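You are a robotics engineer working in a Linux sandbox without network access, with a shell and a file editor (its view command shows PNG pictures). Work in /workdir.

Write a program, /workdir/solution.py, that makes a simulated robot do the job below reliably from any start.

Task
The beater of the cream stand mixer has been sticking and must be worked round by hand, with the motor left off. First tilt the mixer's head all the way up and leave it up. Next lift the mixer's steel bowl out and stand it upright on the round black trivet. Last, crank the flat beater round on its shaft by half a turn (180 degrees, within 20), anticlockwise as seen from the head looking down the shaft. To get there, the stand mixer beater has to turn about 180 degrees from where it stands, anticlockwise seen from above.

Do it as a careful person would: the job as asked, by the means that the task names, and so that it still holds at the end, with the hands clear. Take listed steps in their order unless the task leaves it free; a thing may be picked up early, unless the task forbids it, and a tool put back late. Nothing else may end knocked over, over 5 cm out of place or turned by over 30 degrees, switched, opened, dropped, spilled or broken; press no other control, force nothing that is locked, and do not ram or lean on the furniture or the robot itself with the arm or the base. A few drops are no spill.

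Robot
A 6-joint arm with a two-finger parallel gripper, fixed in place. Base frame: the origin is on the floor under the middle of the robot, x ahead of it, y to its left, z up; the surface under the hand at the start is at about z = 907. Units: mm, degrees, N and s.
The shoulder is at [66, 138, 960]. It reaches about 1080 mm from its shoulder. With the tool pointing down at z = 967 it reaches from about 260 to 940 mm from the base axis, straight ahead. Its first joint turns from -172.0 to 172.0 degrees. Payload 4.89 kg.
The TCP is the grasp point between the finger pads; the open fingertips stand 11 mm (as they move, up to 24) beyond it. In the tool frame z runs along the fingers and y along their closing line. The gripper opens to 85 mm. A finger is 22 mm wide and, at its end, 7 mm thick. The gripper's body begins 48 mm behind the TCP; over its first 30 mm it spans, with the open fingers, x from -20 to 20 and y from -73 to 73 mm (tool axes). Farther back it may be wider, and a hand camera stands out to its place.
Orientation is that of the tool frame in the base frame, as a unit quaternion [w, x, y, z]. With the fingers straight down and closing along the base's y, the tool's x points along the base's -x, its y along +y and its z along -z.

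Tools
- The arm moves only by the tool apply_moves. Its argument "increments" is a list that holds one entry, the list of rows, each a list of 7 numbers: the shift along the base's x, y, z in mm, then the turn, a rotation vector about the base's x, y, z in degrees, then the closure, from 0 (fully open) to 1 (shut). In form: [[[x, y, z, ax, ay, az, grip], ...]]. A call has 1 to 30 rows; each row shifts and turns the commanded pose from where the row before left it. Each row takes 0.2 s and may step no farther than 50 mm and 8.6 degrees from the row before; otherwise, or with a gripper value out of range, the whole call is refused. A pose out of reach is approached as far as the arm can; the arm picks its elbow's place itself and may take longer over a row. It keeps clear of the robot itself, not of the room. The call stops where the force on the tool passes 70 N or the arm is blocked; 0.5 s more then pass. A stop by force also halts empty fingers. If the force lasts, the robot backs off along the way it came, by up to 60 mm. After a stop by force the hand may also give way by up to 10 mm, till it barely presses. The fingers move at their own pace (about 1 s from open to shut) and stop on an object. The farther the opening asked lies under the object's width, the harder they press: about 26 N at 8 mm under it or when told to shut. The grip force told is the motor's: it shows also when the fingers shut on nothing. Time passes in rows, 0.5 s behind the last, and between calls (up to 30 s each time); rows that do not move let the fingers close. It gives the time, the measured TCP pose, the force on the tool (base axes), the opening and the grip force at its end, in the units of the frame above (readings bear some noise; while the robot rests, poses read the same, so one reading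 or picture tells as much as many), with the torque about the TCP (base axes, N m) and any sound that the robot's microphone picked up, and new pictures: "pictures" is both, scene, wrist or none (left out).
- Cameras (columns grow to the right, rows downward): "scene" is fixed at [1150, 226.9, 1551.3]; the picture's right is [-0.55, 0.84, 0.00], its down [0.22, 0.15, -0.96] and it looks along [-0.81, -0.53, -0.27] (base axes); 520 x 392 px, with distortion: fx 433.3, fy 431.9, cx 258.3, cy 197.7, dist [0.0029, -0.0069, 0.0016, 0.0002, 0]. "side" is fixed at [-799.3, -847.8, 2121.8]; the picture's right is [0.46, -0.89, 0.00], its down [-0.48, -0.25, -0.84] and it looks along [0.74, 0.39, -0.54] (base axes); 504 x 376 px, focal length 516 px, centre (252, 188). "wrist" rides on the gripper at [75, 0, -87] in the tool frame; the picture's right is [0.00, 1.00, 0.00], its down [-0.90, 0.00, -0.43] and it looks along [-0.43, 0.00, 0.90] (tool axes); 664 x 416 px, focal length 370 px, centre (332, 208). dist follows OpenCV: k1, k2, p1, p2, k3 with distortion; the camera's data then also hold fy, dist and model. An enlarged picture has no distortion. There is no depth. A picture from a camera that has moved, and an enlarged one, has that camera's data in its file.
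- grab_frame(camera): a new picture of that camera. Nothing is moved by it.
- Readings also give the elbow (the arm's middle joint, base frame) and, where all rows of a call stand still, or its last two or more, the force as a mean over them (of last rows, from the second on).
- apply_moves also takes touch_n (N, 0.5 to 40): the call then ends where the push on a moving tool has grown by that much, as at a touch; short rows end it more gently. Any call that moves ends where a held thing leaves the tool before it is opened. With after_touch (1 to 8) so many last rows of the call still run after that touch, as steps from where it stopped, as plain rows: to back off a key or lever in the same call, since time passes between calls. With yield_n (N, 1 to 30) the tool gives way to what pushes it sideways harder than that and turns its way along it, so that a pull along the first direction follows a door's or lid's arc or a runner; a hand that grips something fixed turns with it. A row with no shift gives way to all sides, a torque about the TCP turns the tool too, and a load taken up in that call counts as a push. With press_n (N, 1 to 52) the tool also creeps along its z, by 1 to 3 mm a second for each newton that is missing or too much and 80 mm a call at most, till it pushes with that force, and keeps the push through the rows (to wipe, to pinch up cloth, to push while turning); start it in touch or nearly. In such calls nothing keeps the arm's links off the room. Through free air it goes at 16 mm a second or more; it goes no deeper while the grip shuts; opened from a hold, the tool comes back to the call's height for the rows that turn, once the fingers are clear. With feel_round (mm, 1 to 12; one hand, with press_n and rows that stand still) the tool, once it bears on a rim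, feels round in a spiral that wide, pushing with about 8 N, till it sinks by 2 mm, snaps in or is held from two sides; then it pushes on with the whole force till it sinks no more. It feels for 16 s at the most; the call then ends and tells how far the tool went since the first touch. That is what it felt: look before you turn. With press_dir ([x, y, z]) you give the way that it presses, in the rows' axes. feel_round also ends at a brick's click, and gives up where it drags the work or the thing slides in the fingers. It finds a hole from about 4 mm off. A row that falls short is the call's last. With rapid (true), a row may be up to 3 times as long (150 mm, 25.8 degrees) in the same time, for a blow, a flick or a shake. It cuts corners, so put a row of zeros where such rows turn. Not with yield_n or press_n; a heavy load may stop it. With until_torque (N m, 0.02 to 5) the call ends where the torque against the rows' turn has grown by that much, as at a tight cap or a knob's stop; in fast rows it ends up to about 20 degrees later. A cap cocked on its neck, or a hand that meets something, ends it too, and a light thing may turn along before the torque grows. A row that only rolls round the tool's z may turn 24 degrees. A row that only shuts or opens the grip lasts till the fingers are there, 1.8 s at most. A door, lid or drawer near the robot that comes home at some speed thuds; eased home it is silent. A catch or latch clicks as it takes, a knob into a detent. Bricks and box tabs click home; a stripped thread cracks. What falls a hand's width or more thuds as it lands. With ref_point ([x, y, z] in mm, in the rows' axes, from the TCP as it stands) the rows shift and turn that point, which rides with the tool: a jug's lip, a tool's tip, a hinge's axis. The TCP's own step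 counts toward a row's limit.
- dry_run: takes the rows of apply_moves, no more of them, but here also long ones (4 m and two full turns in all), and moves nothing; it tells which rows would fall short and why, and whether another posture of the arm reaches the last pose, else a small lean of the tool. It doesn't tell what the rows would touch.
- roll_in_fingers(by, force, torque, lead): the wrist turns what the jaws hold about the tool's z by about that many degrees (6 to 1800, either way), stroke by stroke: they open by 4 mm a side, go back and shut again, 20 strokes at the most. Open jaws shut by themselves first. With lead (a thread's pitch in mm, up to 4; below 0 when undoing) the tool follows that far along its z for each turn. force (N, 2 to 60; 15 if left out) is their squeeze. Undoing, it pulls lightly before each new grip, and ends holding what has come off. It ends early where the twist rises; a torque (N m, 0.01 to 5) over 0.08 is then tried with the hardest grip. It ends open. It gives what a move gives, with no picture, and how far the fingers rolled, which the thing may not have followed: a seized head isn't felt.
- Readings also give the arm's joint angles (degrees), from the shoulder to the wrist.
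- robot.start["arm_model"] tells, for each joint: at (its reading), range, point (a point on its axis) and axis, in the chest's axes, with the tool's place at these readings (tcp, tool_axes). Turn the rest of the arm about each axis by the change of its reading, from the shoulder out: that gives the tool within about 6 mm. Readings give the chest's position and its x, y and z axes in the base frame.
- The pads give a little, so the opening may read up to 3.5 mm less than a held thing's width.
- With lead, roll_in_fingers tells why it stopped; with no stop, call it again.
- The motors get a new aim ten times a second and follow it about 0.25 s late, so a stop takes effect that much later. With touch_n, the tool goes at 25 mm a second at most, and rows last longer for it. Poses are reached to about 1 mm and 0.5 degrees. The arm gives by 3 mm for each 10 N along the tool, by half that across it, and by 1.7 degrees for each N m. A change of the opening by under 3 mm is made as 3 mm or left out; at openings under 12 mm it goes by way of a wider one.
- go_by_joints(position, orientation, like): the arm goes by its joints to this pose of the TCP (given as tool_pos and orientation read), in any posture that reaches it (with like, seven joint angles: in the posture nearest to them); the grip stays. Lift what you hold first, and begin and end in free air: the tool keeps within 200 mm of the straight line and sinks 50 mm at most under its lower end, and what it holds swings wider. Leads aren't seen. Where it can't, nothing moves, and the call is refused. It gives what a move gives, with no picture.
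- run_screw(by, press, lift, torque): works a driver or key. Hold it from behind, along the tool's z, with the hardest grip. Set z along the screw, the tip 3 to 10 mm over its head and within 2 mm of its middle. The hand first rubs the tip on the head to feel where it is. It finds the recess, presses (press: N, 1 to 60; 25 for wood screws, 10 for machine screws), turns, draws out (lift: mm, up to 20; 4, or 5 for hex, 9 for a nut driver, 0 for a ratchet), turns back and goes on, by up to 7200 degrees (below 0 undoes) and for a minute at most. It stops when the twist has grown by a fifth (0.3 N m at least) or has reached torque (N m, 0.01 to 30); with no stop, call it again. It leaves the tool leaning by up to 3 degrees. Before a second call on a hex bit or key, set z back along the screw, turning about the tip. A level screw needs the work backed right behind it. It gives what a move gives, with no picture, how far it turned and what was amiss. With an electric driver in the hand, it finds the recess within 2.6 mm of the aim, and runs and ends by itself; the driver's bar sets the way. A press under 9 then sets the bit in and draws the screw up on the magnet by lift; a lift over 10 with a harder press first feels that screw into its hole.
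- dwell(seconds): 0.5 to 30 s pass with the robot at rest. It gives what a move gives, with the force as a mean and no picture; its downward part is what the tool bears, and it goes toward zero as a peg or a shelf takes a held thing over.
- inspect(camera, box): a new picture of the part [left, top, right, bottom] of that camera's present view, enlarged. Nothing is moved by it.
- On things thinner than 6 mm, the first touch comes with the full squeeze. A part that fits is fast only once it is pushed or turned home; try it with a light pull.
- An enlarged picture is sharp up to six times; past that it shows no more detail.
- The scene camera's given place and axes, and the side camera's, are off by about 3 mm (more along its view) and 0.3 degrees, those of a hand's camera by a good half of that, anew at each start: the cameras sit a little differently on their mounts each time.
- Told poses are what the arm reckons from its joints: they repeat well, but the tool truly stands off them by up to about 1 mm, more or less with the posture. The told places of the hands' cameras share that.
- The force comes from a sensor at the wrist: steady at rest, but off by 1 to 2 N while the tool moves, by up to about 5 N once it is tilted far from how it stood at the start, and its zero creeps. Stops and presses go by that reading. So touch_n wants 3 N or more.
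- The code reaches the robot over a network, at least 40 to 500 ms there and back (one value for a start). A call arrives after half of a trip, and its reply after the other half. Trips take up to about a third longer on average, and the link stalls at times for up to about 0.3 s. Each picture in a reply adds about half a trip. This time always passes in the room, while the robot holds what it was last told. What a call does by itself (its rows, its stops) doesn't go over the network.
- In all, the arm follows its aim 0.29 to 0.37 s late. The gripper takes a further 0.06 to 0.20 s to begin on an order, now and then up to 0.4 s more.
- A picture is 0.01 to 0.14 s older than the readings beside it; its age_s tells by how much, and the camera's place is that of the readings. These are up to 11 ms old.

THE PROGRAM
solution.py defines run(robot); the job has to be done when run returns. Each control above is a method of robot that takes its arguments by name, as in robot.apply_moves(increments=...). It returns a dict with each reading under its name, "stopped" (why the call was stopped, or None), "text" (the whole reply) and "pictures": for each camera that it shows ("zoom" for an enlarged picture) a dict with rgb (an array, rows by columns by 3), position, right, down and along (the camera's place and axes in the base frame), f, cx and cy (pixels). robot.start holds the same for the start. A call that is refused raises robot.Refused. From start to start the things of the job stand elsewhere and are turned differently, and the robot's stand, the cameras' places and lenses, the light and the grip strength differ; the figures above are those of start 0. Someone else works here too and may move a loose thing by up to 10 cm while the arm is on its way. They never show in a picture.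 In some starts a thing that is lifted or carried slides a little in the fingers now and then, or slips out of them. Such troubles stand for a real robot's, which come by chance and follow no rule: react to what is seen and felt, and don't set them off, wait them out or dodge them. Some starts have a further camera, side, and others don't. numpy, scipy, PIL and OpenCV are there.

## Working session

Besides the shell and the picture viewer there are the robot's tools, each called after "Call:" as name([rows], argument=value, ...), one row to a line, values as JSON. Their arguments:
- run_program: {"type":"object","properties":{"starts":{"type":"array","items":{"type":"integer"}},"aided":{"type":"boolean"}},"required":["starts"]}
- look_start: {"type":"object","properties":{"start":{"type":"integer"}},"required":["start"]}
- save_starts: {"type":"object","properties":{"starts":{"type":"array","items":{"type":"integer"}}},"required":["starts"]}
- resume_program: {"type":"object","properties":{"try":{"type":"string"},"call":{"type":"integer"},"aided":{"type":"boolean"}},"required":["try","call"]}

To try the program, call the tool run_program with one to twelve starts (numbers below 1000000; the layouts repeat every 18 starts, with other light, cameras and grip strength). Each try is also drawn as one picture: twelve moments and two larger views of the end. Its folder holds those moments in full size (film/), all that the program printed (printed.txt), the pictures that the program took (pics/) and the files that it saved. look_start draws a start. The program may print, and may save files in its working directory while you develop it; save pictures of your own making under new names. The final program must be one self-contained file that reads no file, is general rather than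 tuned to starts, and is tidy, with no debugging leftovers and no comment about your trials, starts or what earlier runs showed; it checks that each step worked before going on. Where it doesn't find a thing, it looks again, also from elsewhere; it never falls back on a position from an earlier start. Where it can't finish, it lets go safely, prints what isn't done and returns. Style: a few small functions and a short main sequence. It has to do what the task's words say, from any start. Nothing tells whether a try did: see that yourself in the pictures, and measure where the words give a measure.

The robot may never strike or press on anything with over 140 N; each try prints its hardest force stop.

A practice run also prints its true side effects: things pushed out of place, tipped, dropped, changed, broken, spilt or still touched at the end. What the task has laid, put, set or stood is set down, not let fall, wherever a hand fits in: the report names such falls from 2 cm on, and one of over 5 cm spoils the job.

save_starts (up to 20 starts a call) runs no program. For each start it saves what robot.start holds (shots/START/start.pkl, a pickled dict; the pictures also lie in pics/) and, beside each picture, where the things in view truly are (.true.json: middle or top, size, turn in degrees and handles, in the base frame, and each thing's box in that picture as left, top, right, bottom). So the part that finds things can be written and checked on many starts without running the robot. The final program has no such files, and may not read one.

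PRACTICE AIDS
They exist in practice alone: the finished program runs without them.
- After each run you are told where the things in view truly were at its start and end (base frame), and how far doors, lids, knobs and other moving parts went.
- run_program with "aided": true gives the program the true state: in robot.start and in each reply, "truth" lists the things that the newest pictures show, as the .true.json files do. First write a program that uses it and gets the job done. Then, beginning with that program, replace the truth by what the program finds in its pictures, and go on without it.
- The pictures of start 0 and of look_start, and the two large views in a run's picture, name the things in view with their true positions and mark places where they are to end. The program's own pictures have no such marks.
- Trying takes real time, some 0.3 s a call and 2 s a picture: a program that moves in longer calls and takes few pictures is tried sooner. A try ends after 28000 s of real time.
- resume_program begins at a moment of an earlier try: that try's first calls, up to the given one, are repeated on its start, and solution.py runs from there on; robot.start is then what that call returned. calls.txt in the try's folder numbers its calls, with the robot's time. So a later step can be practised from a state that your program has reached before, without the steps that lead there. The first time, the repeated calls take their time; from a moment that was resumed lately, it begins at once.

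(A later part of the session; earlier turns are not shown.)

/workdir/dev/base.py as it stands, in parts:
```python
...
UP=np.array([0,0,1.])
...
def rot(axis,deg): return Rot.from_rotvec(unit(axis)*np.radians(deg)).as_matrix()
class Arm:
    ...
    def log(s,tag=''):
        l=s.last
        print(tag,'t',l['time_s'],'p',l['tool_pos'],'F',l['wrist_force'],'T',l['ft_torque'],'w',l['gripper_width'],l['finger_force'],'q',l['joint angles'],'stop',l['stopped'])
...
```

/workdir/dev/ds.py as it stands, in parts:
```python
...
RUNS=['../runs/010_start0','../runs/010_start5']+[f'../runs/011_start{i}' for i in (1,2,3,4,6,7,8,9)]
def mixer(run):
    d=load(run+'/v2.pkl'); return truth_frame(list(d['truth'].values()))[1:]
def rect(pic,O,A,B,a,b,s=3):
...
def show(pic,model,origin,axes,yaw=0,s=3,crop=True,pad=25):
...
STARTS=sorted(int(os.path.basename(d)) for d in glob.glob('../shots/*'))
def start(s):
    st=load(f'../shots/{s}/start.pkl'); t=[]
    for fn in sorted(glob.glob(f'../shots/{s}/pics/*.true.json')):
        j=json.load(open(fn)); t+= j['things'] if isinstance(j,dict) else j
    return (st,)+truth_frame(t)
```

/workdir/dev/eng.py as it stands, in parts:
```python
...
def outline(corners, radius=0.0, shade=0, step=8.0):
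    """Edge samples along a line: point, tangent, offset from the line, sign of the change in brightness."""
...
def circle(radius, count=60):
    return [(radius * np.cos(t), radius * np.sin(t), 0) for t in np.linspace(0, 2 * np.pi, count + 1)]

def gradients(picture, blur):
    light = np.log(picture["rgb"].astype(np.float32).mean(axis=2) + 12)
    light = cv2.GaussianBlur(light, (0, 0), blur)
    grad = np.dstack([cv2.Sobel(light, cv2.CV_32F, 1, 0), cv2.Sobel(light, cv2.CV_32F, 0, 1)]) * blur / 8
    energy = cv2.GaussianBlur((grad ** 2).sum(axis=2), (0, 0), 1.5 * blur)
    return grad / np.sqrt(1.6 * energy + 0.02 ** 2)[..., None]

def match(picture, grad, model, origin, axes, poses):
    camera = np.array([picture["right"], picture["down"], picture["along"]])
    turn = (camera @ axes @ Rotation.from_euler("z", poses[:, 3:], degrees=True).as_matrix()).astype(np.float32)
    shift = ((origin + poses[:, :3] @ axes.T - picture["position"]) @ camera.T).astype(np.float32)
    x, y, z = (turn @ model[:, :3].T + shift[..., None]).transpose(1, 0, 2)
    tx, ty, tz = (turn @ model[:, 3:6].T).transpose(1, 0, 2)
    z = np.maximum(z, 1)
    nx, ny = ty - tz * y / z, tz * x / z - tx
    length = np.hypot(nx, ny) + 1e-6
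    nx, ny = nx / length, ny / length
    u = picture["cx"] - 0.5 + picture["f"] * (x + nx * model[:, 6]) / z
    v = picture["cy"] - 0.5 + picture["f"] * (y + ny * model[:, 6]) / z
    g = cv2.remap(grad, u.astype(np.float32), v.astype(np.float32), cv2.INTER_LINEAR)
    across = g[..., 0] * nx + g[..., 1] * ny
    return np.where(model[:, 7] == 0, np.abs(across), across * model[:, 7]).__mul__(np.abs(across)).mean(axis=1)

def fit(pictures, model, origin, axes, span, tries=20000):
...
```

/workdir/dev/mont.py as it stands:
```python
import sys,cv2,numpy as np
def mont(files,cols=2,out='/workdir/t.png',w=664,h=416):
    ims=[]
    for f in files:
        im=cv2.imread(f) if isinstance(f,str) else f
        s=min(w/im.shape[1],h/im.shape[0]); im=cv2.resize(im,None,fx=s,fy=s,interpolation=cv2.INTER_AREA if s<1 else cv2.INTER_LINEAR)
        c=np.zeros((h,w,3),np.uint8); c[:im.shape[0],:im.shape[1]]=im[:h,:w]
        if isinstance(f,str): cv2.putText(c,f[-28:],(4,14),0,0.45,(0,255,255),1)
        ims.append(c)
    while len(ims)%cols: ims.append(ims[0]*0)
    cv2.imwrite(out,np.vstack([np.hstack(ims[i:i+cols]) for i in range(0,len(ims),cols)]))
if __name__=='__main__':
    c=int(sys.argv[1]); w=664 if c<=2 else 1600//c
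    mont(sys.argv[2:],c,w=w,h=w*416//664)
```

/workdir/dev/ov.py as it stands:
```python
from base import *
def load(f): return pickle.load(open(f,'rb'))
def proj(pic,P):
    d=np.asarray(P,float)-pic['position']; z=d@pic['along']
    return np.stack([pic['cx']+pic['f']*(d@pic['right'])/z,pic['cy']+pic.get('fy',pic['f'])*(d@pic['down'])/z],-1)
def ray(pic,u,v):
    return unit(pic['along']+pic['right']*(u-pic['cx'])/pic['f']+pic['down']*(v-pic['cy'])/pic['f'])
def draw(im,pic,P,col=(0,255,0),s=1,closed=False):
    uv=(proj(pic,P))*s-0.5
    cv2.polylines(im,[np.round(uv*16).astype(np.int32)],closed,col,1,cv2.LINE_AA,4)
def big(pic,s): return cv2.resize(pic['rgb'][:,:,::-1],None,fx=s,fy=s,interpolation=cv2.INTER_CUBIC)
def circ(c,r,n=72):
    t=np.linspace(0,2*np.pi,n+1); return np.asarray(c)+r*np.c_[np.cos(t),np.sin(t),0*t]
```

View /workdir/t.png

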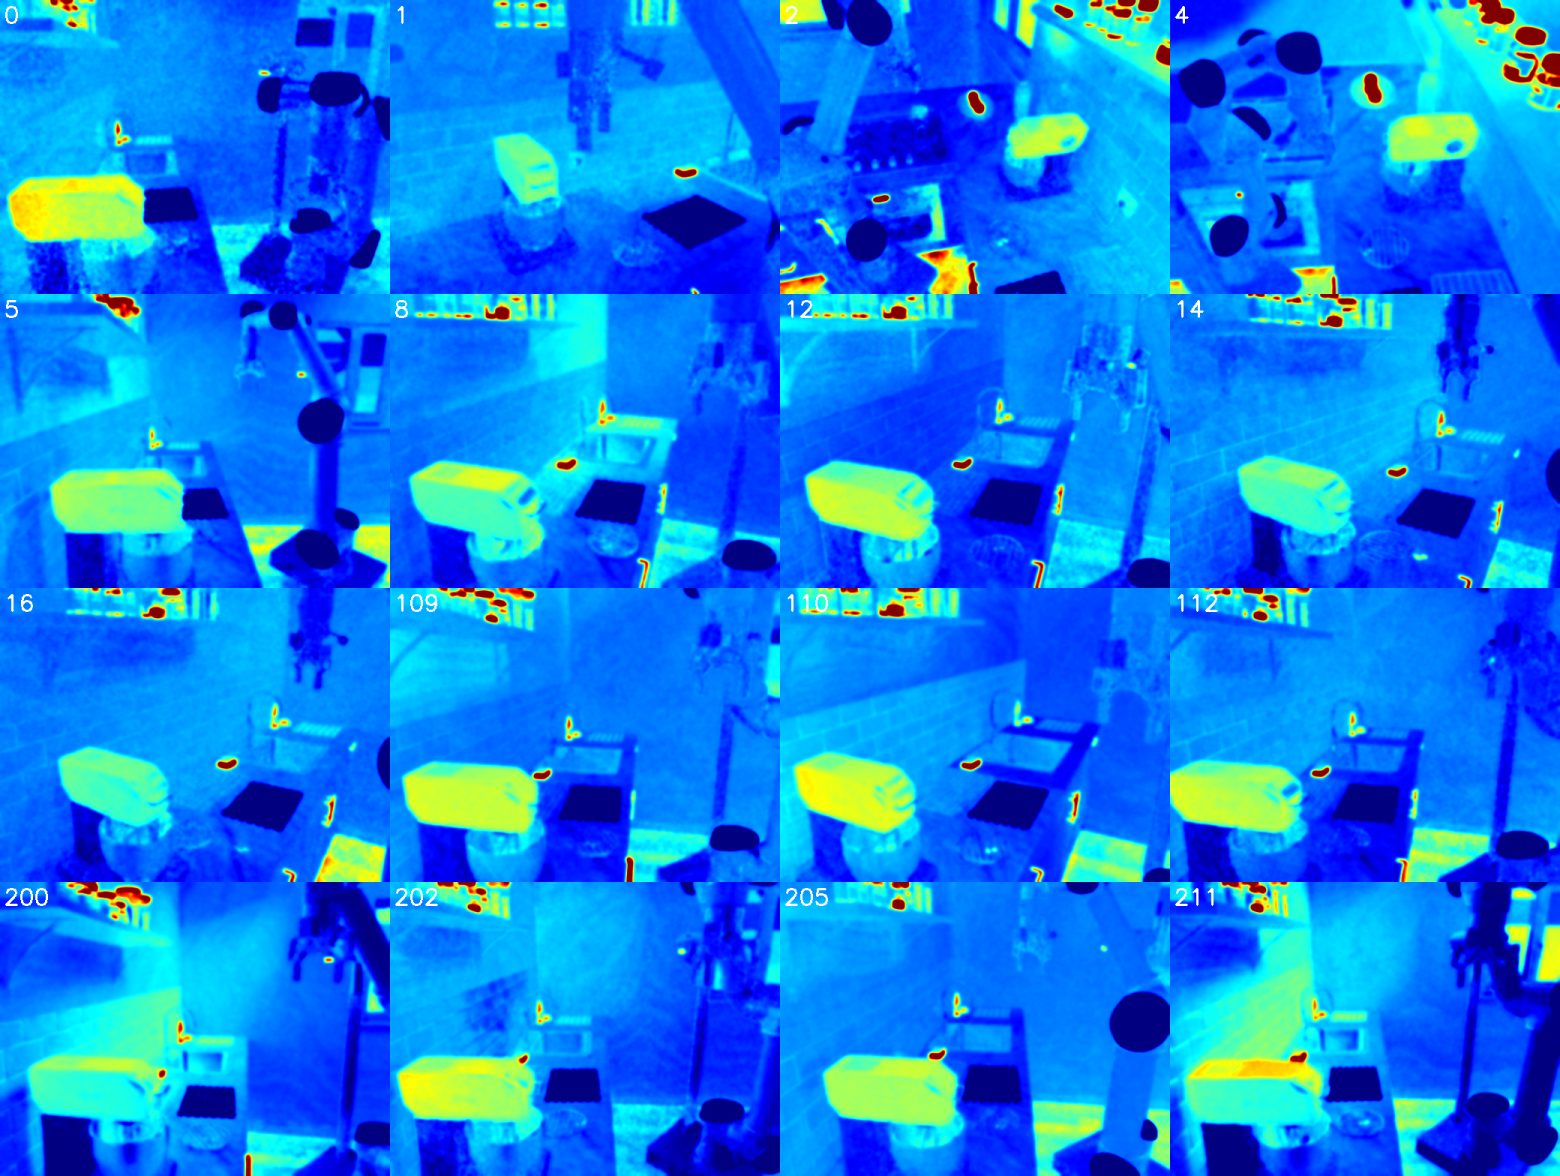

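```bash
cd /workdir/dev; cat > t2.py <<'E'
from ds import *
import time
BASE=np.array([60,0,0.])
def sample(picture, image, points):
    d = points - picture["position"]
    depth = np.maximum(d @ picture["along"], 1)
    u = picture["cx"] + picture["f"] * (d @ picture["right"]) / depth
    v = picture["cy"] + picture["f"] * (d @ picture["down"]) / depth
    return cv2.remap(image, u.astype(np.float32), v.astype(np.float32), cv2.INTER_LINEAR)
def guesses(picture,k=0.1):
    rgb = np.log(cv2.GaussianBlur(picture["rgb"].astype(np.float32), (0, 0), 2) + 10)
    pale = rgb[..., :2].mean(axis=2) - rgb[..., 2] + k * rgb.mean(axis=2)
    pale = np.clip(pale - np.median(pale),-0.15,0.35)
    grid = np.array([(x, y, 907+231) for x in range(-300, 1100, 15) for y in range(-1100, 1100, 15) if 450 < np.hypot(x, y) < 1100],float)
    head = np.array([(f, l, z) for f in (-130,-80,-30,20,70,110) for l in (-35, 35) for z in (20, 85)],float)
    column = np.array([(f, l, z) for f in (-130,-90) for l in (-20, 20) for z in (-60,-100,-140)],float)
    ring= np.array([(f, l, z) for f in (-130,-30,70) for l,z in ((0,200),(-140,110),(140,110))]+[(240,0,60),(-240,0,60)],float)
    best=np.full(len(grid),-9.); yaw=np.zeros(len(grid))
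    for a in range(0,360,15):
        R=rot(UP,a)
        h,c,r=(sample(picture,pale,grid[:,None]+P@R.T) for P in (head,column,ring))
        s=h.mean(1)-h.std(1)-0.5*c.mean(1)-0.5*r.mean(1)
        s[(-grid@R[:,0])<0]=-9
        yaw[s>best]=a; best=np.maximum(best,s)
    out=[]
    for _ in range(3):
        i=best.argmax(); out.append((grid[i],yaw[i],best[i])); best[np.linalg.norm(grid-grid[i],axis=1)<200]=-9
    return out
for k in (0.05,0.12):
  E=[]
  for s in STARTS:
    st,d,pv,M=start(s); g=guesses(st['pictures']['scene'],k)
    e=M.T@(g[0][0]-pv)-[130,0,0]; ya=(g[0][1]-np.degrees(np.arctan2(M[1,0],M[0,0]))+180)%360-180
    E.append([s,*e[:2],ya,g[0][2]*100,g[1][2]*100])
  E=np.array(E); print(k,'mean',E.mean(0),'absmax',np.abs(E).max(0)); print(E[np.argsort(E[:,4]-E[:,5])[:5]]); print(E[np.argsort(-np.hypot(E[:,1],E[:,2]))[:4]])
E
time python3 t2.py
```

```text
0.05 mean [112.6 -11.5  12.6  13.9  13.7   7.5] absmax [219.  207.4 321.3 103.5  17.4  11.6]
[[ 200.  -144.7  125.3   92.8   12.1   11.6]
 [ 117.   207.4  321.3  -86.2    7.5    6.8]
 [ 214.   -50.1   14.7   14.9    7.3    6.5]
 [ 207.  -106.1   77.4   93.8    8.6    7.7]
 [   1.    17.5   -1.5   10.     7.     4.8]]
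[[ 117.   207.4  321.3  -86.2    7.5    6.8]
 [ 200.  -144.7  125.3   92.8   12.1   11.6]
 [   6.  -117.5  114.4   81.2   11.     8.2]
 [ 211.  -127.6   65.7  103.5   12.6    9.7]]
0.12 mean [112.6 -16.2   8.4  13.1  15.6   9. ] absmax [219.  144.7 139.3 103.5  20.7  12.3]
[[ 207.  -138.5   85.9   93.8    9.3    8.4]
 [ 200.  -144.7  125.3   92.8   12.7   11.7]
 [ 201.  -114.   139.3   86.9   11.     9.3]
 [ 117.   -25.7  -13.     3.8    8.7    6.9]
 [ 218.    11.   -15.7    2.8   14.5   11.7]]
[[ 200.  -144.7  125.3   92.8   12.7   11.7]
 [ 201.  -114.   139.3   86.9   11.     9.3]
 [ 207.  -138.5   85.9   93.8    9.3    8.4]
 [ 209.   -97.1  118.8   73.8   12.7    6.3]]
real	0m47.940s
user	0m44.560s
sys	0m4.538s
```

```bash
cd /workdir/dev; cat > t2.py <<'E'
from ds import *
import time
BASE=np.array([60,0,0.])
def sample(picture, image, points):
    d = points - picture["position"]
    depth = np.maximum(d @ picture["along"], 1)
    u = picture["cx"] + picture["f"] * (d @ picture["right"]) / depth
    v = picture["cy"] + picture["f"] * (d @ picture["down"]) / depth
    return cv2.remap(image, u.astype(np.float32), v.astype(np.float32), cv2.INTER_LINEAR)
grid = np.array([(x, y, 907+231) for x in range(-300, 1100, 15) for y in range(-1100, 1100, 15) if 450 < np.hypot(x, y) < 1100],float)
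def guesses(picture,k,wr,yaws):
    rgb = np.log(cv2.GaussianBlur(picture["rgb"].astype(np.float32), (0, 0), 2) + 10)
    pale = rgb[..., :2].mean(axis=2) - rgb[..., 2] + k * rgb.mean(axis=2)
    pale = np.clip(pale - np.median(pale),-0.2,0.35)
    head = np.array([(f, l, z) for f in (-130,-80,-30,20,70,110) for l in (-35, 35) for z in (20, 85)],float)
    column = np.array([(f, l, z) for f in (-130,-90) for l in (-20, 20) for z in (-60,-100,-140)],float)
    ring= np.array([(f, l, z) for f in (-130,-30,70) for l,z in ((0,200),(-140,110),(140,110))]+[(240,0,60),(-240,0,60)],float)
    best=np.full(len(grid),-9.); yaw=np.zeros(len(grid))
    for a in yaws:
        an=np.degrees(np.arctan2(-grid[:,1],-grid[:,0]))+a
        R=Rot.from_euler('z',an[:,None],degrees=True).as_matrix()
        h,c,r=(sample(picture,pale,grid[:,None]+P@R.transpose(0,2,1)) for P in (head,column,ring))
        s=h.mean(1)-h.std(1)-(1-wr)*c.mean(1)-wr*r.mean(1)
        yaw[s>best]=an[s>best]; best=np.maximum(best,s)
    out=[]
    for _ in range(3):
        i=best.argmax(); out.append((grid[i],yaw[i],best[i])); best[np.linalg.norm(grid-grid[i],axis=1)<200]=-9
    return out
D={s:start(s) for s in STARTS}
for k,wr,yaws in [(0.12,.5,[0]),(0.12,.5,[-30,0,30]),(0.2,.5,[-30,0,30]),(0.12,0,[-30,0,30]),(0.12,0.3,[-30,0,30]),(0.12,0.7,[-30,0,30])]:
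  E=[]
  for s in STARTS:
    st,d,pv,M=D[s]; g=guesses(st['pictures']['scene'],k,wr,yaws)
    e=M.T@(g[0][0]-pv)-[130,0,0]; ya=(g[0][1]-np.degrees(np.arctan2(M[1,0],M[0,0]))+180)%360-180
    E.append([s,*e[:2],ya,g[0][2]*100,g[1][2]*100])
  E=np.array(E); print(k,wr,yaws,'mean',E.mean(0),'absmax',np.abs(E).max(0),'min margin',np.sort(E[:,4]/E[:,5])[:3].round(2).tolist()); print(E[np.argsort(-np.hypot(E[:,1],E[:,2]))[:3]].round().tolist())
E
time python3 t2.py
```

```text
0.12 0.5 [0] mean [112.6  -9.6  18.1  18.8  15.9   4.8] absmax [219.   50.1  60.3  23.8  20.5   7. ] min margin [1.54, 1.61, 1.71]
[[204.0, -26.0, 60.0, 16.0, 20.0, 7.0], [207.0, -50.0, 28.0, 20.0, 10.0, 6.0], [214.0, -50.0, 15.0, 16.0, 9.0, 3.0]]
0.12 0.5 [-30, 0, 30] mean [112.6   2.1  29.8   4.6  16.7   6.3] absmax [ 219.   330.3 1038.1   88.6   21.4   10.6] min margin [1.02, 1.08, 1.34]
[[207.0, 277.0, 1038.0, -89.0, 11.0, 11.0], [117.0, 330.0, 553.0, -2.0, 8.0, 8.0], [213.0, -3.0, 86.0, 46.0, 14.0, 6.0]]
0.2 0.5 [-30, 0, 30] mean [112.6   2.6  33.9   6.4  17.7   6.8] absmax [ 219.   330.3 1038.1   88.6   24.4   11.5] min margin [1.02, 1.14, 1.16]
[[207.0, 277.0, 1038.0, -89.0, 12.0, 10.0], [117.0, 330.0, 553.0, -2.0, 10.0, 10.0], [213.0, -14.0, 97.0, 45.0, 13.0, 5.0]]
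0.12 0 [-30, 0, 30] mean [112.6   9.9  54.9  15.6  27.2  13.9] absmax [ 219.   417.8 1038.1   88.6   32.1   21.1] min margin [1.05, 1.09, 1.12]
[[207.0, 277.0, 1038.0, -89.0, 22.0, 21.0], [214.0, 418.0, 501.0, -2.0, 14.0, 13.0], [117.0, 330.0, 553.0, -2.0, 17.0, 14.0]]
0.12 0.3 [-30, 0, 30] mean [112.6   5.8  34.7   7.5  20.8   9.2] absmax [ 219.   330.3 1038.1   88.6   25.1   14.8] min margin [1.04, 1.21, 1.21]
[[207.0, 277.0, 1038.0, -89.0, 15.0, 15.0], [117.0, 330.0, 553.0, -2.0, 12.0, 10.0], [201.0, -74.0, 95.0, 42.0, 18.0, 7.0]]
0.12 0.7 [-30, 0, 30] mean [112.6  -8.7   1.7   4.4  12.8   5.2] absmax [219.   56.   86.3  47.1  17.7   7.5] min margin [1.02, 1.13, 1.38]
[[207.0, -52.0, 70.0, 47.0, 6.0, 6.0], [213.0, -3.0, 86.0, 46.0, 9.0, 5.0], [14.0, -50.0, 54.0, 43.0, 10.0, 5.0]]
real	0m21.453s
user	0m19.176s
sys	0m2.467s
```

```bash
cd /workdir/dev; cat > t3.py <<'E'
from ds import *
from eng import *
import time
def tv(d):
    t=d['truth']['trivet']; return np.array(t['centre'],float) if 'centre' in t else np.array(t['top'])-UP*9
def rim(d):
    b=d['truth']['mixer bowl']; yw=np.radians(b['yaw']); return np.array(b['centre'],float)-18.5*np.array([np.cos(yw),np.sin(yw),0])+UP*75
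for sg in (1,-1):
    run=RUNS[3]; pv,M=mixer(run); d=load(f'{run}/v5.pkl')
    print(sg,fit([d['pic']],outline(circle(90),0,sg),tv(d),M,[10,10,0,0],2000))
for R_,dz in [(90,4),(89,6),(91,0)]:
  TR=outline(circle(R_),0,-1); print('trivet',R_,dz)
  for run in RUNS:
    pv,M=mixer(run); out=[]
    for v,sp in [('v5',300),('v6',130),('v7',130),('v9',130)]:
        d=load(f'{run}/{v}.pkl'); T=tv(d)+UP*dz
        p,a,s=fit([d['pic']],TR,T+[20,-15,0],M,[sp,sp,0,0],20000); out.append('%s %.2f'%((M.T@(p-T))[:2].round(),s))
    print(run[-2:],' | '.join(out))
E
time python3 t3.py
```

```text
1 (array([ 366.2, -431.9,  917. ]), np.float64(0.0), np.float32(0.8423269))
-1 (array([ 362.8, -419.3,  917. ]), np.float64(0.0), np.float32(-0.0891956))
trivet 90 4
t0 [  40. -191.] 0.23 | [-27.  75.] 0.20 | [-74. -61.] 0.16 | [ 32. -78.] 0.15
t5 [-49. 288.] 0.22 | [104.  22.] 0.18 | [1. 1.] 0.17 | [  81. -128.] 0.13
t1 [-171.  -51.] 0.22 | [19. 26.] 0.16 | [  17. -122.] 0.13 | [ 19. -77.] 0.16
t2 [-27. 177.] 0.21 | [57. 71.] 0.16 | [35. 33.] 0.16 | [101.  48.] 0.16
t3 [-141.  269.] 0.24 | [ -8. -84.] 0.23 | [-0.  3.] 0.21 | [  -8. -131.] 0.17
t4 [-169.  -57.] 0.22 | [ 80. -75.] 0.17 | [  78. -114.] 0.15 | [-6.  3.] 0.15
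t6 [-15. 179.] 0.21 | [ 106. -134.] 0.14 | [  45. -133.] 0.13 | [  56. -115.] 0.16
t7 [-91. 277.] 0.23 | [  35. -111.] 0.19 | [  32. -120.] 0.18 | [  35. -114.] 0.16
t8 [-139.  271.] 0.25 | [ -8. -79.] 0.23 | [ -11. -123.] 0.19 | [  -9. -125.] 0.20
t9 [-117.  288.] 0.26 | [ 18. -55.] 0.20 | [104. -57.] 0.18 | [  20. -120.] 0.14
trivet 89 6
t0 [  41. -190.] 0.21 | [-31.  75.] 0.22 | [-96.  23.] 0.14 | [ 31. -78.] 0.14
t5 [-184.  -25.] 0.20 | [100.  22.] 0.16 | [ 0. -0.] 0.17 | [  81. -129.] 0.13
t1 [-170.  -51.] 0.22 | [18. 25.] 0.15 | [ -20. -117.] 0.13 | [ 18. -78.] 0.15
t2 [  45. -206.] 0.20 | [46. 70.] 0.17 | [34. 32.] 0.16 | [100.  47.] 0.16
t3 [-141.  268.] 0.22 | [ -8. -84.] 0.22 | [-2.  1.] 0.24 | [  -8. -131.] 0.18
t4 [-168.  -57.] 0.22 | [82. 30.] 0.16 | [  77. -114.] 0.15 | [-6.  2.] 0.15
t6 [-84. 270.] 0.20 | [ 105. -133.] 0.15 | [  44. -133.] 0.13 | [  50. -107.] 0.15
t7 [-91. 277.] 0.24 | [  34. -111.] 0.18 | [  33. -103.] 0.16 | [  36. -116.] 0.17
t8 [-138.  270.] 0.26 | [ -9. -79.] 0.24 | [ -12. -124.] 0.19 | [  -9. -124.] 0.19
t9 [-117.  287.] 0.24 | [ 17. -56.] 0.21 | [102. -58.] 0.17 | [  17. -115.] 0.14
trivet 91 0
t0 [  39. -193.] 0.23 | [-27.  76.] 0.20 | [-73. -60.] 0.15 | [ 34. -78.] 0.15
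t5 [-50. 290.] 0.22 | [105.  23.] 0.18 | [2. 4.] 0.17 | [  82. -128.] 0.13
t1 [ -13. -177.] 0.21 | [21. 28.] 0.16 | [  19. -121.] 0.12 | [ 21. -78.] 0.15
t2 [-28. 179.] 0.22 | [-102. -113.] 0.17 | [37. 35.] 0.16 | [103.  50.] 0.16
t3 [-142.  272.] 0.25 | [ -6. -83.] 0.23 | [2. 5.] 0.22 | [  -6. -131.] 0.18
t4 [  85. -196.] 0.21 | [ 82. -74.] 0.17 | [  81. -114.] 0.15 | [-6.  4.] 0.15
t6 [-16. 180.] 0.21 | [95. 59.] 0.15 | [  47. -133.] 0.13 | [  58. -115.] 0.15
t7 [-92. 280.] 0.23 | [  37. -110.] 0.19 | [  35. -119.] 0.17 | [  38. -116.] 0.16
t8 [-139.  274.] 0.24 | [ -6. -78.] 0.23 | [  -8. -122.] 0.19 | [  -7. -125.] 0.19
t9 [-118.  290.] 0.26 | [ 20. -55.] 0.20 | [ -38. -114.] 0.16 | [  21. -120.] 0.14
real	0m18.511s
user	0m18.297s
sys	0m0.877s
```

```bash
cd /workdir/dev; cat >> ds.py <<'E'
def tv(d):
    t=d['truth']['trivet']; return np.array(t['centre'],float) if 'centre' in t else np.array(t['top'])-UP*9
def rim(d):
    b=d['truth']['mixer bowl']; yw=np.radians(b['yaw']); return np.array(b['centre'],float)-18.5*np.array([np.cos(yw),np.sin(yw),0])+UP*75
E
cat > t3.py <<'E'
from ds import *
from eng import *
TR=outline(circle(90),0,1); 
for run in RUNS:
    pv,M=mixer(run); out=[]
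    for v,sp in [('v5',300),('v6',130),('v7',130),('v9',130)]:
        d=load(f'{run}/{v}.pkl'); T=tv(d)+UP*4
        p,a,s=fit([d['pic']],TR,T+[20,-15,0],M,[sp,sp,0,0],20000); out.append('%s %.2f'%((M.T@(p-T))[:2].round(),s))
    print(run[-2:],' | '.join(out))
print('rim')
for R_ in (99,):
  RM=outline(circle(R_),0,0)
  for run in RUNS:
    pv,M=mixer(run); out=[]
    for v,sp,dz in [('v2',60,0),('v6',120,0),('v7',120,0),('v7',30,10),('v11',120,0),('v12',120,0),('v12',120,30)]:
        d=load(f'{run}/{v}.pkl'); T=rim(d)
        p,a,s=fit([d['pic']],RM,T+[20,-15,0],M,[sp,sp,dz,0],20000); out.append('%s %.2f'%((M.T@(p-T))[:3 if dz else 2].round(),s))
    print(run[-2:],' | '.join(out))
E
time python3 t3.py
```

```text
t0 [-1. -1.] 1.16 | [-0. -2.] 1.02 | [-1. -2.] 0.72 | [ 0. -2.] 0.58
t5 [-3. -0.] 0.93 | [-3. -1.] 0.79 | [-10. -11.] 0.35 | [-1. -1.] 0.21
t1 [-0.  3.] 0.98 | [4. 4.] 0.48 | [3. 1.] 0.26 | [4. 3.] 0.41
t2 [-2.  0.] 1.01 | [-2.  1.] 0.75 | [-1.  2.] 0.45 | [0. 2.] 0.49
t3 [-4. -2.] 0.85 | [-4. -1.] 0.26 | [-15.  -9.] 0.26 | [-9. -5.] 0.16
t4 [1. 3.] 1.06 | [5. 3.] 0.46 | [6. 3.] 0.34 | [5. 2.] 0.39
t6 [-3.  0.] 1.08 | [-0.  0.] 0.65 | [-2. -1.] 0.30 | [-1.  0.] 0.49
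t7 [-1.  1.] 0.90 | [ 2. -1.] 0.39 | [ 2. -2.] 0.18 | [ 3. -0.] 0.33
t8 [-1. -0.] 0.98 | [-1. -2.] 0.22 | [-0. -2.] 0.31 | [ 3. -0.] 0.23
t9 [ 0. -2.] 0.98 | [4. 1.] 0.41 | [ 3. -1.] 0.27 | [4. 1.] 0.40
rim
t0 [-2. -1.] 0.63 | [-0.  0.] 0.46 | [-2.  1.] 0.37 | [ 0. -2. -4.] 0.51 | [1. 2.] 0.56 | [-0. -1.] 0.64 | [-3. -1. -6.] 0.97
t5 [-5.  2.] 0.56 | [-4.  2.] 0.50 | [-3.  4.] 0.37 | [-2.  2. -3.] 0.43 | [-2.  3.] 0.53 | [-2.  0.] 0.53 | [-5.  2. -7.] 0.97
t1 [-1.  2.] 0.65 | [0. 0.] 0.41 | [1. 0.] 0.48 | [ 1. -0. -1.] 0.50 | [3. 2.] 0.68 | [-2.  1.] 0.72 | [-2.  2. -4.] 1.03
t2 [-2.  0.] 0.66 | [-2. -0.] 0.39 | [-2.  0.] 0.41 | [-1. -1. -2.] 0.41 | [ 83. 109.] 0.05 | [ 93. 111.] 0.30 | [ 90. 105.  -6.] 0.31
t3 [-4. -3.] 0.61 | [-5.  0.] 0.33 | [-6.  2.] 0.39 | [-4. -1. -3.] 0.45 | [-3.  1.] 0.61 | [-4. -2.] 0.83 | [-4. -2. -2.] 0.96
t4 [-0.  3.] 0.59 | [1. 2.] 0.38 | [1. 2.] 0.39 | [ 3. -1. -3.] 0.54 | [5. 4.] 0.48 | [3. 2.] 0.65 | [-0.  3. -6.] 1.01
t6 [-4. -0.] 0.64 | [-3.  1.] 0.36 | [-4.  1.] 0.40 | [-2. -1. -3.] 0.48 | [1. 1.] 0.48 | [-0. -2.] 0.69 | [-3. -0. -5.] 0.97
t7 [-5.  2.] 0.49 | [-2.  4.] 0.35 | [-3.  4.] 0.31 | [ 1. -0. -5.] 0.46 | [5. 6.] 0.45 | [3. 5.] 0.53 | [-4.  3. -8.] 0.94
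t8 [-2.  0.] 0.57 | [-1.  0.] 0.38 | [-2.  0.] 0.39 | [ 1. -2. -4.] 0.54 | [ 2. -1.] 0.56 | [3. 1.] 0.64 | [-2. -1. -7.] 1.09
t9 [ 0. -1.] 0.66 | [-2. -2.] 0.36 | [-1. -2.] 0.42 | [-2. -1.  1.] 0.46 | [-2. -0.] 0.68 | [-1. -1.] 0.91 | [-1. -1. -2.] 1.01
real	0m16.831s
user	0m16.535s
sys	0m0.888s
```

```bash
cd /workdir/dev; cat > t4.py <<'E'
from ds import *
from eng import *
from mont import mont
half=[(0,-62),(45,-66),(53,-73),(55.3,-86),(52,-132),(46,-144),(5,-174)]
def beater(sh): return np.vstack([outline([(0,s*a,b) for a,b in half],5,sh,6) for s in (1,-1)]+[outline([(0,0,-70),(0,0,-166)],5,sh,6)])
ims=[]
for sh in (0,1):
  B=beater(sh)
  for run in RUNS[2:]:
    pv,M=mixer(run); A=rot(M[:,1],-50)@M; O=pv+A@[205,0,0]; out=[]
    for v in ['v4','v13','v14','v15']:
        d=load(f'{run}/{v}.pkl')
        p,a,s=fit([d['pic']],B,O,A,[10,10,10,90],20000); out.append('%s %.0f %.2f'%((A.T@(p-O)).round(),a,s))
        if sh==0 and run in RUNS[3:6]: ims.append(show(d['pic'],B,p,A,a,s=3))
    print(run[-2:],' | '.join(out))
mont(ims,4,w=400,h=330)
E
time python3 t4.py
```

```text
t1 [-6. -1. -5.] -2 0.65 | [-10.  -3.  10.] 90 0.74 | [-2. -3.  6.] -0 0.51 | [ 3. -1. -1.] 1 0.53
t2 [-6. -2. -7.] -1 0.65 | [-10.   1.   7.] 89 0.73 | [-5.  0.  7.] 0 0.49 | [-3. -3.  5.] -1 0.58
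t3 [-3. -5. -8.] -2 0.62 | [-10.   0.   3.] 90 0.70 | [-3.  1. -0.] 1 0.49 | [-1. -5.  1.] 0 0.66
t4 [-8. -1. -6.] -1 0.64 | [-10.  -3.   8.] -89 0.72 | [-0. -2. -2.] -0 0.48 | [-1. -2.  8.] -0 0.61
t6 [-6. -4. -7.] -2 0.64 | [-10.   0.   9.] -89 0.73 | [-5.  1.  7.] 1 0.49 | [-1. -4.  4.] 0 0.63
t7 [-8. -3. -4.] -2 0.67 | [-10.  -2.  10.] 90 0.68 | [-5. -1. 10.] 1 0.50 | [-0. -3. 10.] 0 0.65
t8 [-9. -3. -8.] -1 0.66 | [-10.  -0.   9.] -90 0.74 | [-4.  1.  8.] 1 0.56 | [-0. -3.  2.] 0 0.52
t9 [-10.  -5.   2.] -75 0.66 | [-10.   1.   8.] 89 0.73 | [-1.  1.  0.] -0 0.53 | [-1. -1.  0.] 0 0.62
t1 [-6. -1. -4.] -2 0.63 | [-7. -2.  8.] -89 0.72 | [-2. -2.  6.] 0 0.45 | [ 5. -2.  1.] 5 0.33
t2 [-6. -2. -7.] -1 0.61 | [-8.  1.  6.] -90 0.71 | [-5.  1.  6.] 0 0.39 | [-1. -4.  9.] 3 0.34
t3 [-1. -5. -7.] -2 0.61 | [-10.   0.   2.] 90 0.66 | [-0.  1. -5.] -0 0.45 | [-1. -4. -1.] -0 0.44
t4 [-8. -1. -6.] -1 0.62 | [-10.  -3.   7.] -89 0.70 | [ 0. -2. -3.] 0 0.39 | [-1. -2.  7.] -1 0.37
t6 [-6. -4. -7.] -1 0.62 | [-10.   0.   9.] -89 0.70 | [-0.  1. -3.] -0 0.40 | [-1. -4.  2.] -0 0.44
t7 [-8. -3. -3.] -2 0.64 | [-10.  -2.  10.] 90 0.66 | [-0. -1. -0.] 0 0.43 | [-0. -3.  8.] -0 0.47
t8 [-9. -3. -8.] -1 0.63 | [-10.  -0.   9.] -90 0.73 | [-4.  1.  8.] 1 0.55 | [ 0. -4. 10.] 2 0.34
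t9 [-10.  -4.  -3.] -73 0.63 | [-8.  1.  6.] -90 0.71 | [-2.  1.  4.] 1 0.45 | [-1. -1.  1.] 0 0.47
real	0m18.779s
user	0m15.115s
sys	0m5.052s
```

View /workdir/t.png

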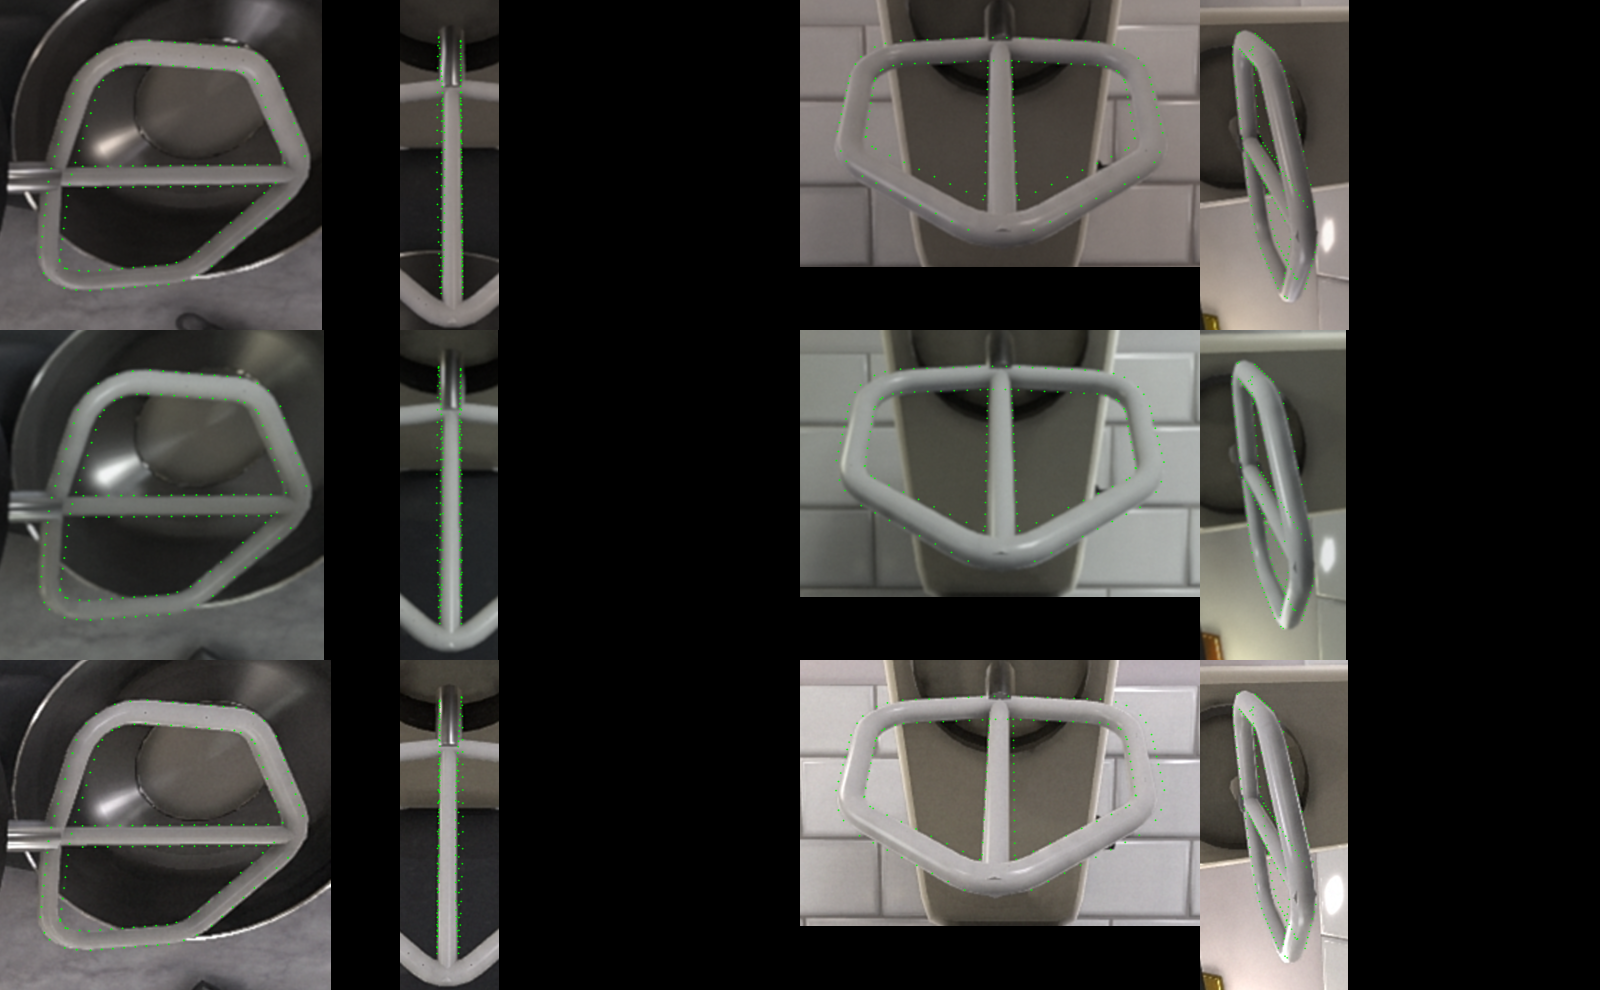

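```bash
cd /workdir/dev; python3 - <<'E'
s=open('eng.py').read()
s=s.replace("return np.where(model[:, 7] == 0, np.abs(across), across * model[:, 7]).__mul__(np.abs(across)).mean(axis=1)",
"agree = np.where(model[:, 7] == 0, across ** 2, across * np.abs(across) * model[:, 7])\n    return (agree * np.minimum(length, 1)).mean(axis=1)")
open('eng.py','w').write(s)
E
cat > cal2.py <<'E'
from ds import *
from eng import *
from scipy.optimize import minimize
def beater(q):
    half=[(5,q[0]),(q[1],q[2]),(q[3],q[4]),(q[5],q[6]),(q[7],q[8]),(q[9],q[10]),(4,q[11])]
    n=[7,2,2,7,2,8]; out=[]
    for s in (1,-1):
        for (a,b),(c,d),k in zip(half[:-1],half[1:],n):
            out.append(outline([(0,s*a,b),(0,s*c,d)],q[12],0,np.hypot(a-c,b-d)/k))
    return np.vstack(out+[outline([(0,0,-72),(0,0,-164)],q[13],0,6)])
q=np.array([-62,45,-65,53,-73,55.3,-86,52,-133,46,-145,-175,4,3.5])
data=[]
for run in RUNS[2:]:
    pv,M=mixer(run); A=rot(M[:,1],-50)@M; O=pv+A@[205,0,0]
    pics=[load(f'{run}/{v}.pkl')['pic'] for v in ['v4','v13','v14','v15']]
    data.append((O,A,pics,[gradients(p,1) for p in pics]))
for it in range(4):
    off=[]
    for O,A,pics,G in data:
        for pic in pics:
            p,a,s=fit([pic],beater(q),O,A,[7,7,7,2],2000); off.append(np.r_[A.T@(p-O),a,s])
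    off=np.array(off).reshape(len(data),4,5); print(off.mean(0).round(1).tolist(),off.std((0,1)).round(2).tolist())
    def cost(q):
        B=beater(q); return -np.mean([match(p,g,B,O,A,o[None,:4])[0] for (O,A,pics,G),oo in zip(data,off) for p,g,o in zip(pics,G,oo)])
    for rep in range(3):
      for i in range(len(q)):
        c=[q+np.eye(len(q))[i]*d for d in (-1,-.5,-.2,0,.2,.5,1)]; q=min(c,key=cost)
    print(q.round(1).tolist(),-cost(q))
E
time python3 cal2.py
```

```text
[[-1.2, -1.3, -3.4, -1.7, 0.5], [-5.0, -0.8, 1.3, 0.1, 0.5], [-1.5, -0.5, 1.9, -0.5, 0.4], [1.2, 0.3, -3.7, -0.7, 0.3]] [2.7, 1.55, 3.33, 0.84, 0.1]
[-60.6, 42.0, -65.5, 51.8, -73.1, 55.1, -84.5, 51.6, -133.2, 46.0, -144.6, -176.5, 4.2, 4.0] 0.4873649
[[-1.6, -1.3, -3.5, -1.0, 0.7], [-4.4, -0.5, 0.8, -0.3, 0.7], [-2.5, -0.5, 3.9, 0.6, 0.4], [0.7, -0.0, -0.4, -0.3, 0.4]] [2.32, 1.31, 3.39, 0.7, 0.14]
[-60.6, 40.3, -65.3, 51.1, -71.9, 54.9, -84.1, 51.4, -133.2, 45.6, -144.0, -177.7, 4.4, 4.4] 0.55193806
[[-2.0, -1.3, -3.5, -0.9, 0.7], [-4.7, -0.7, 0.7, 0.4, 0.7], [-2.2, -0.6, 2.2, 0.2, 0.5], [0.4, -0.8, 0.4, 0.0, 0.4]] [2.45, 1.34, 2.91, 0.56, 0.16]
[-60.6, 39.6, -65.1, 49.7, -71.5, 54.5, -83.9, 51.2, -133.2, 46.0, -143.6, -178.1, 4.8, 4.4] 0.6118186
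[[-2.5, -1.4, -3.3, -0.6, 0.8], [-4.3, -0.6, 0.4, 0.2, 0.8], [-2.4, -0.5, 2.2, -0.0, 0.5], [-0.0, -1.7, 2.5, 0.3, 0.4]] [2.16, 1.41, 3.05, 0.37, 0.16]
[-60.6, 39.4, -65.1, 49.7, -71.5, 54.5, -83.9, 51.2, -133.0, 46.0, -143.6, -177.9, 4.8, 4.4] 0.6420828
real	0m24.783s
user	0m23.492s
sys	0m2.555s
```

```bash
cd /workdir/dev; cat > t.py <<'E'
from ds import *
from mont import mont
ims=[]
half=np.array([(0,-60.6),(39.4,-65.1),(49.7,-71.5),(54.5,-83.9),(51.2,-133),(46,-143.6),(4,-177.9),(0,-179)])
for run in [RUNS[3],RUNS[8]]:
    pv,M=mixer(run); A=rot(M[:,1],-50)@M; O=pv+A@[205,0,0]
    for v in ['v4','v13','v14']:
        im=rect(load(f'{run}/{v}.pkl')['pic'],O,A[:,1],-A[:,2],(-70,70),(45,195),3.5)
        for s in(1,-1): cv2.polylines(im,[np.round((np.c_[s*half[:,0]+70,-half[:,1]-45])*3.5*16).astype(np.int32)],False,(0,0,255),1,cv2.LINE_AA,4)
        ims.append(im)
mont(ims,3,w=490,h=525)
E
python3 t.py
```

```text
(no output)
```

View /workdir/t.png

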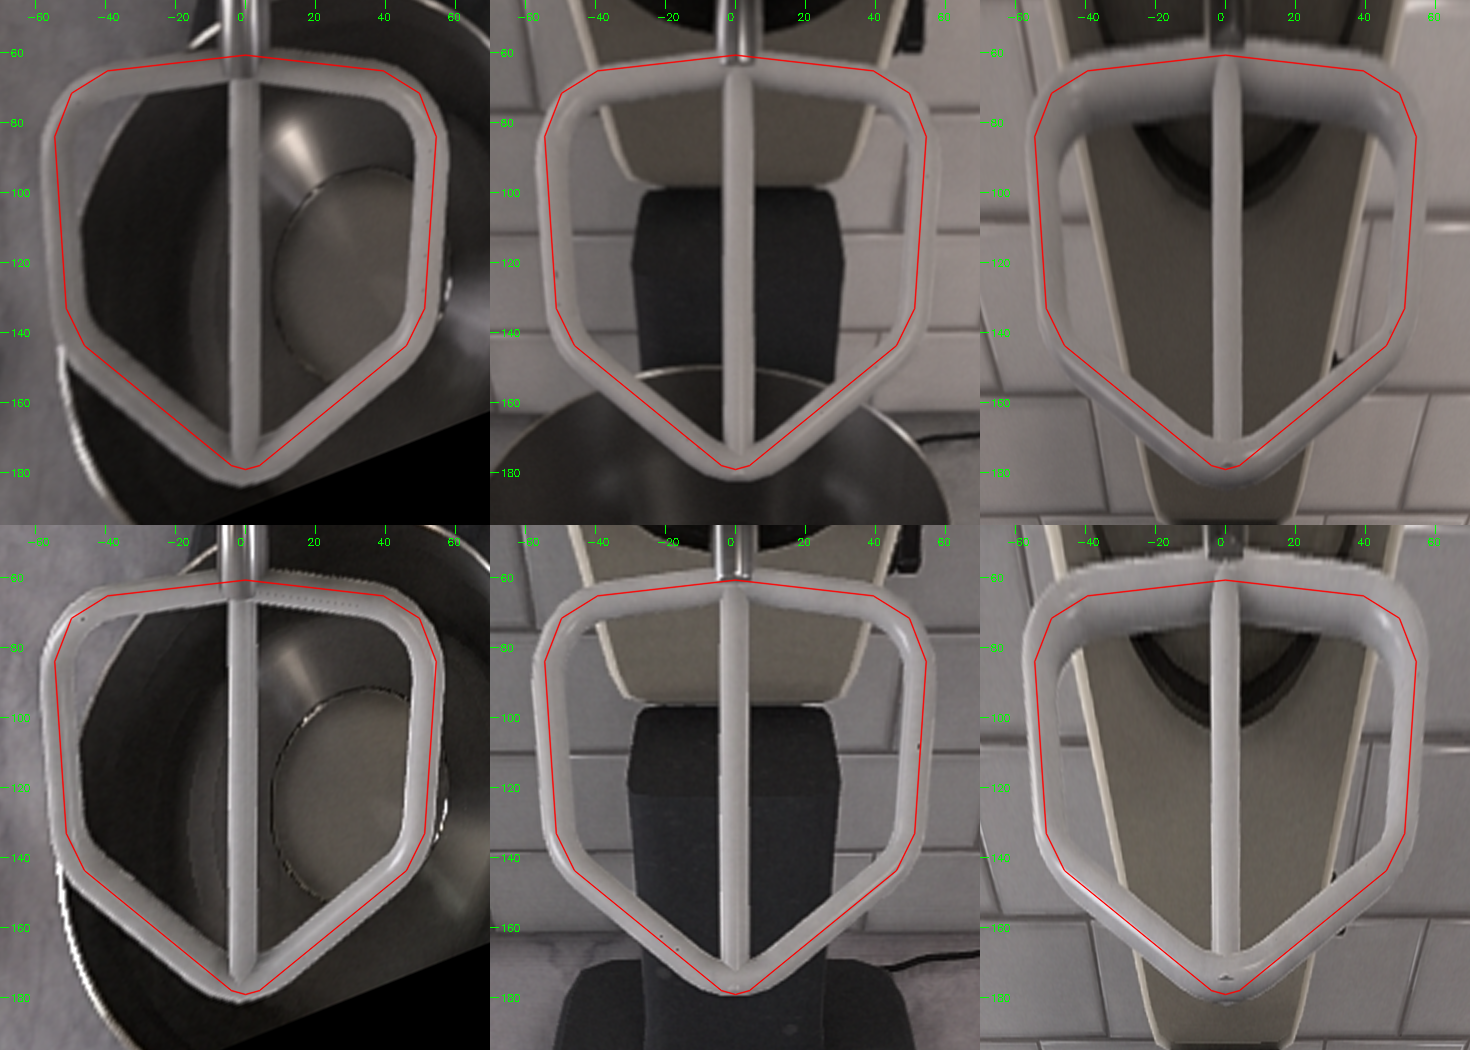

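```bash
cd /workdir/dev; sed -i 's/^q=np.array.*/q=np.array([-62.5,39,-66,48.5,-72,52.5,-84,49.7,-132,44.5,-142.5,-174,4.8,4.2])/; s/for it in range(4)/for it in range(3)/' cal2.py; echo "print(off[:,:,:3].reshape(len(data),-1).round(0))" >> cal2.py; python3 cal2.py
```

```text
[[5.5, 0.9, 1.9, -0.6, 0.8], [4.1, -0.6, -3.7, -0.3, 0.7], [1.3, -0.5, -5.1, -0.0, 0.5], [0.9, 0.5, -4.1, 0.3, 0.4]] [2.29, 1.44, 3.41, 0.53, 0.15]
[-62.0, 38.0, -66.0, 48.0, -72.2, 52.7, -84.2, 49.5, -132.0, 44.0, -142.5, -174.7, 4.8, 4.2] 0.63769245
[[5.6, 0.9, 2.0, -0.4, 0.8], [3.9, -0.6, -3.6, -0.1, 0.7], [1.2, -0.5, -4.8, 0.0, 0.5], [0.8, 0.4, -3.7, 0.4, 0.4]] [2.33, 1.46, 3.41, 0.46, 0.16]
[-62.0, 38.0, -66.0, 48.0, -72.2, 52.7, -84.2, 49.5, -132.0, 44.0, -142.5, -174.7, 4.8, 4.2] 0.63995576
[[5.6, 0.9, 2.0, -0.4, 0.8], [3.9, -0.6, -3.6, -0.1, 0.7], [1.2, -0.5, -4.8, 0.0, 0.5], [0.8, 0.4, -3.7, 0.4, 0.4]] [2.33, 1.46, 3.41, 0.46, 0.16]
[-62.0, 38.0, -66.0, 48.0, -72.2, 52.7, -84.2, 49.5, -132.0, 44.0, -142.5, -174.7, 4.8, 4.2] 0.63995576
[[ 6.  3.  5.  6. -3. -3.  3. -2. -6.  3.  2. -5.]
 [ 7.  2.  2.  4.  1. -5.  0.  1. -6. -0.  0. -6.]
 [ 7. -2. -1.  4.  0. -6.  1.  1. -7.  0. -1. -6.]
 [ 5.  3.  3.  4. -3. -4.  1. -3. -5.  1.  1. -3.]
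 [ 5.  0.  2.  3.  0. -3.  0.  0. -4.  0. -1. -4.]
 [ 3.  1.  5.  1. -2.  0.  0. -1. -1.  1. -0.  2.]
 [ 4.  0.  2.  3. -0. -2.  1.  0. -3.  0.  0. -2.]
 [ 7.  1. -1.  7.  1. -6.  3.  1. -7.  0.  2. -6.]]
```

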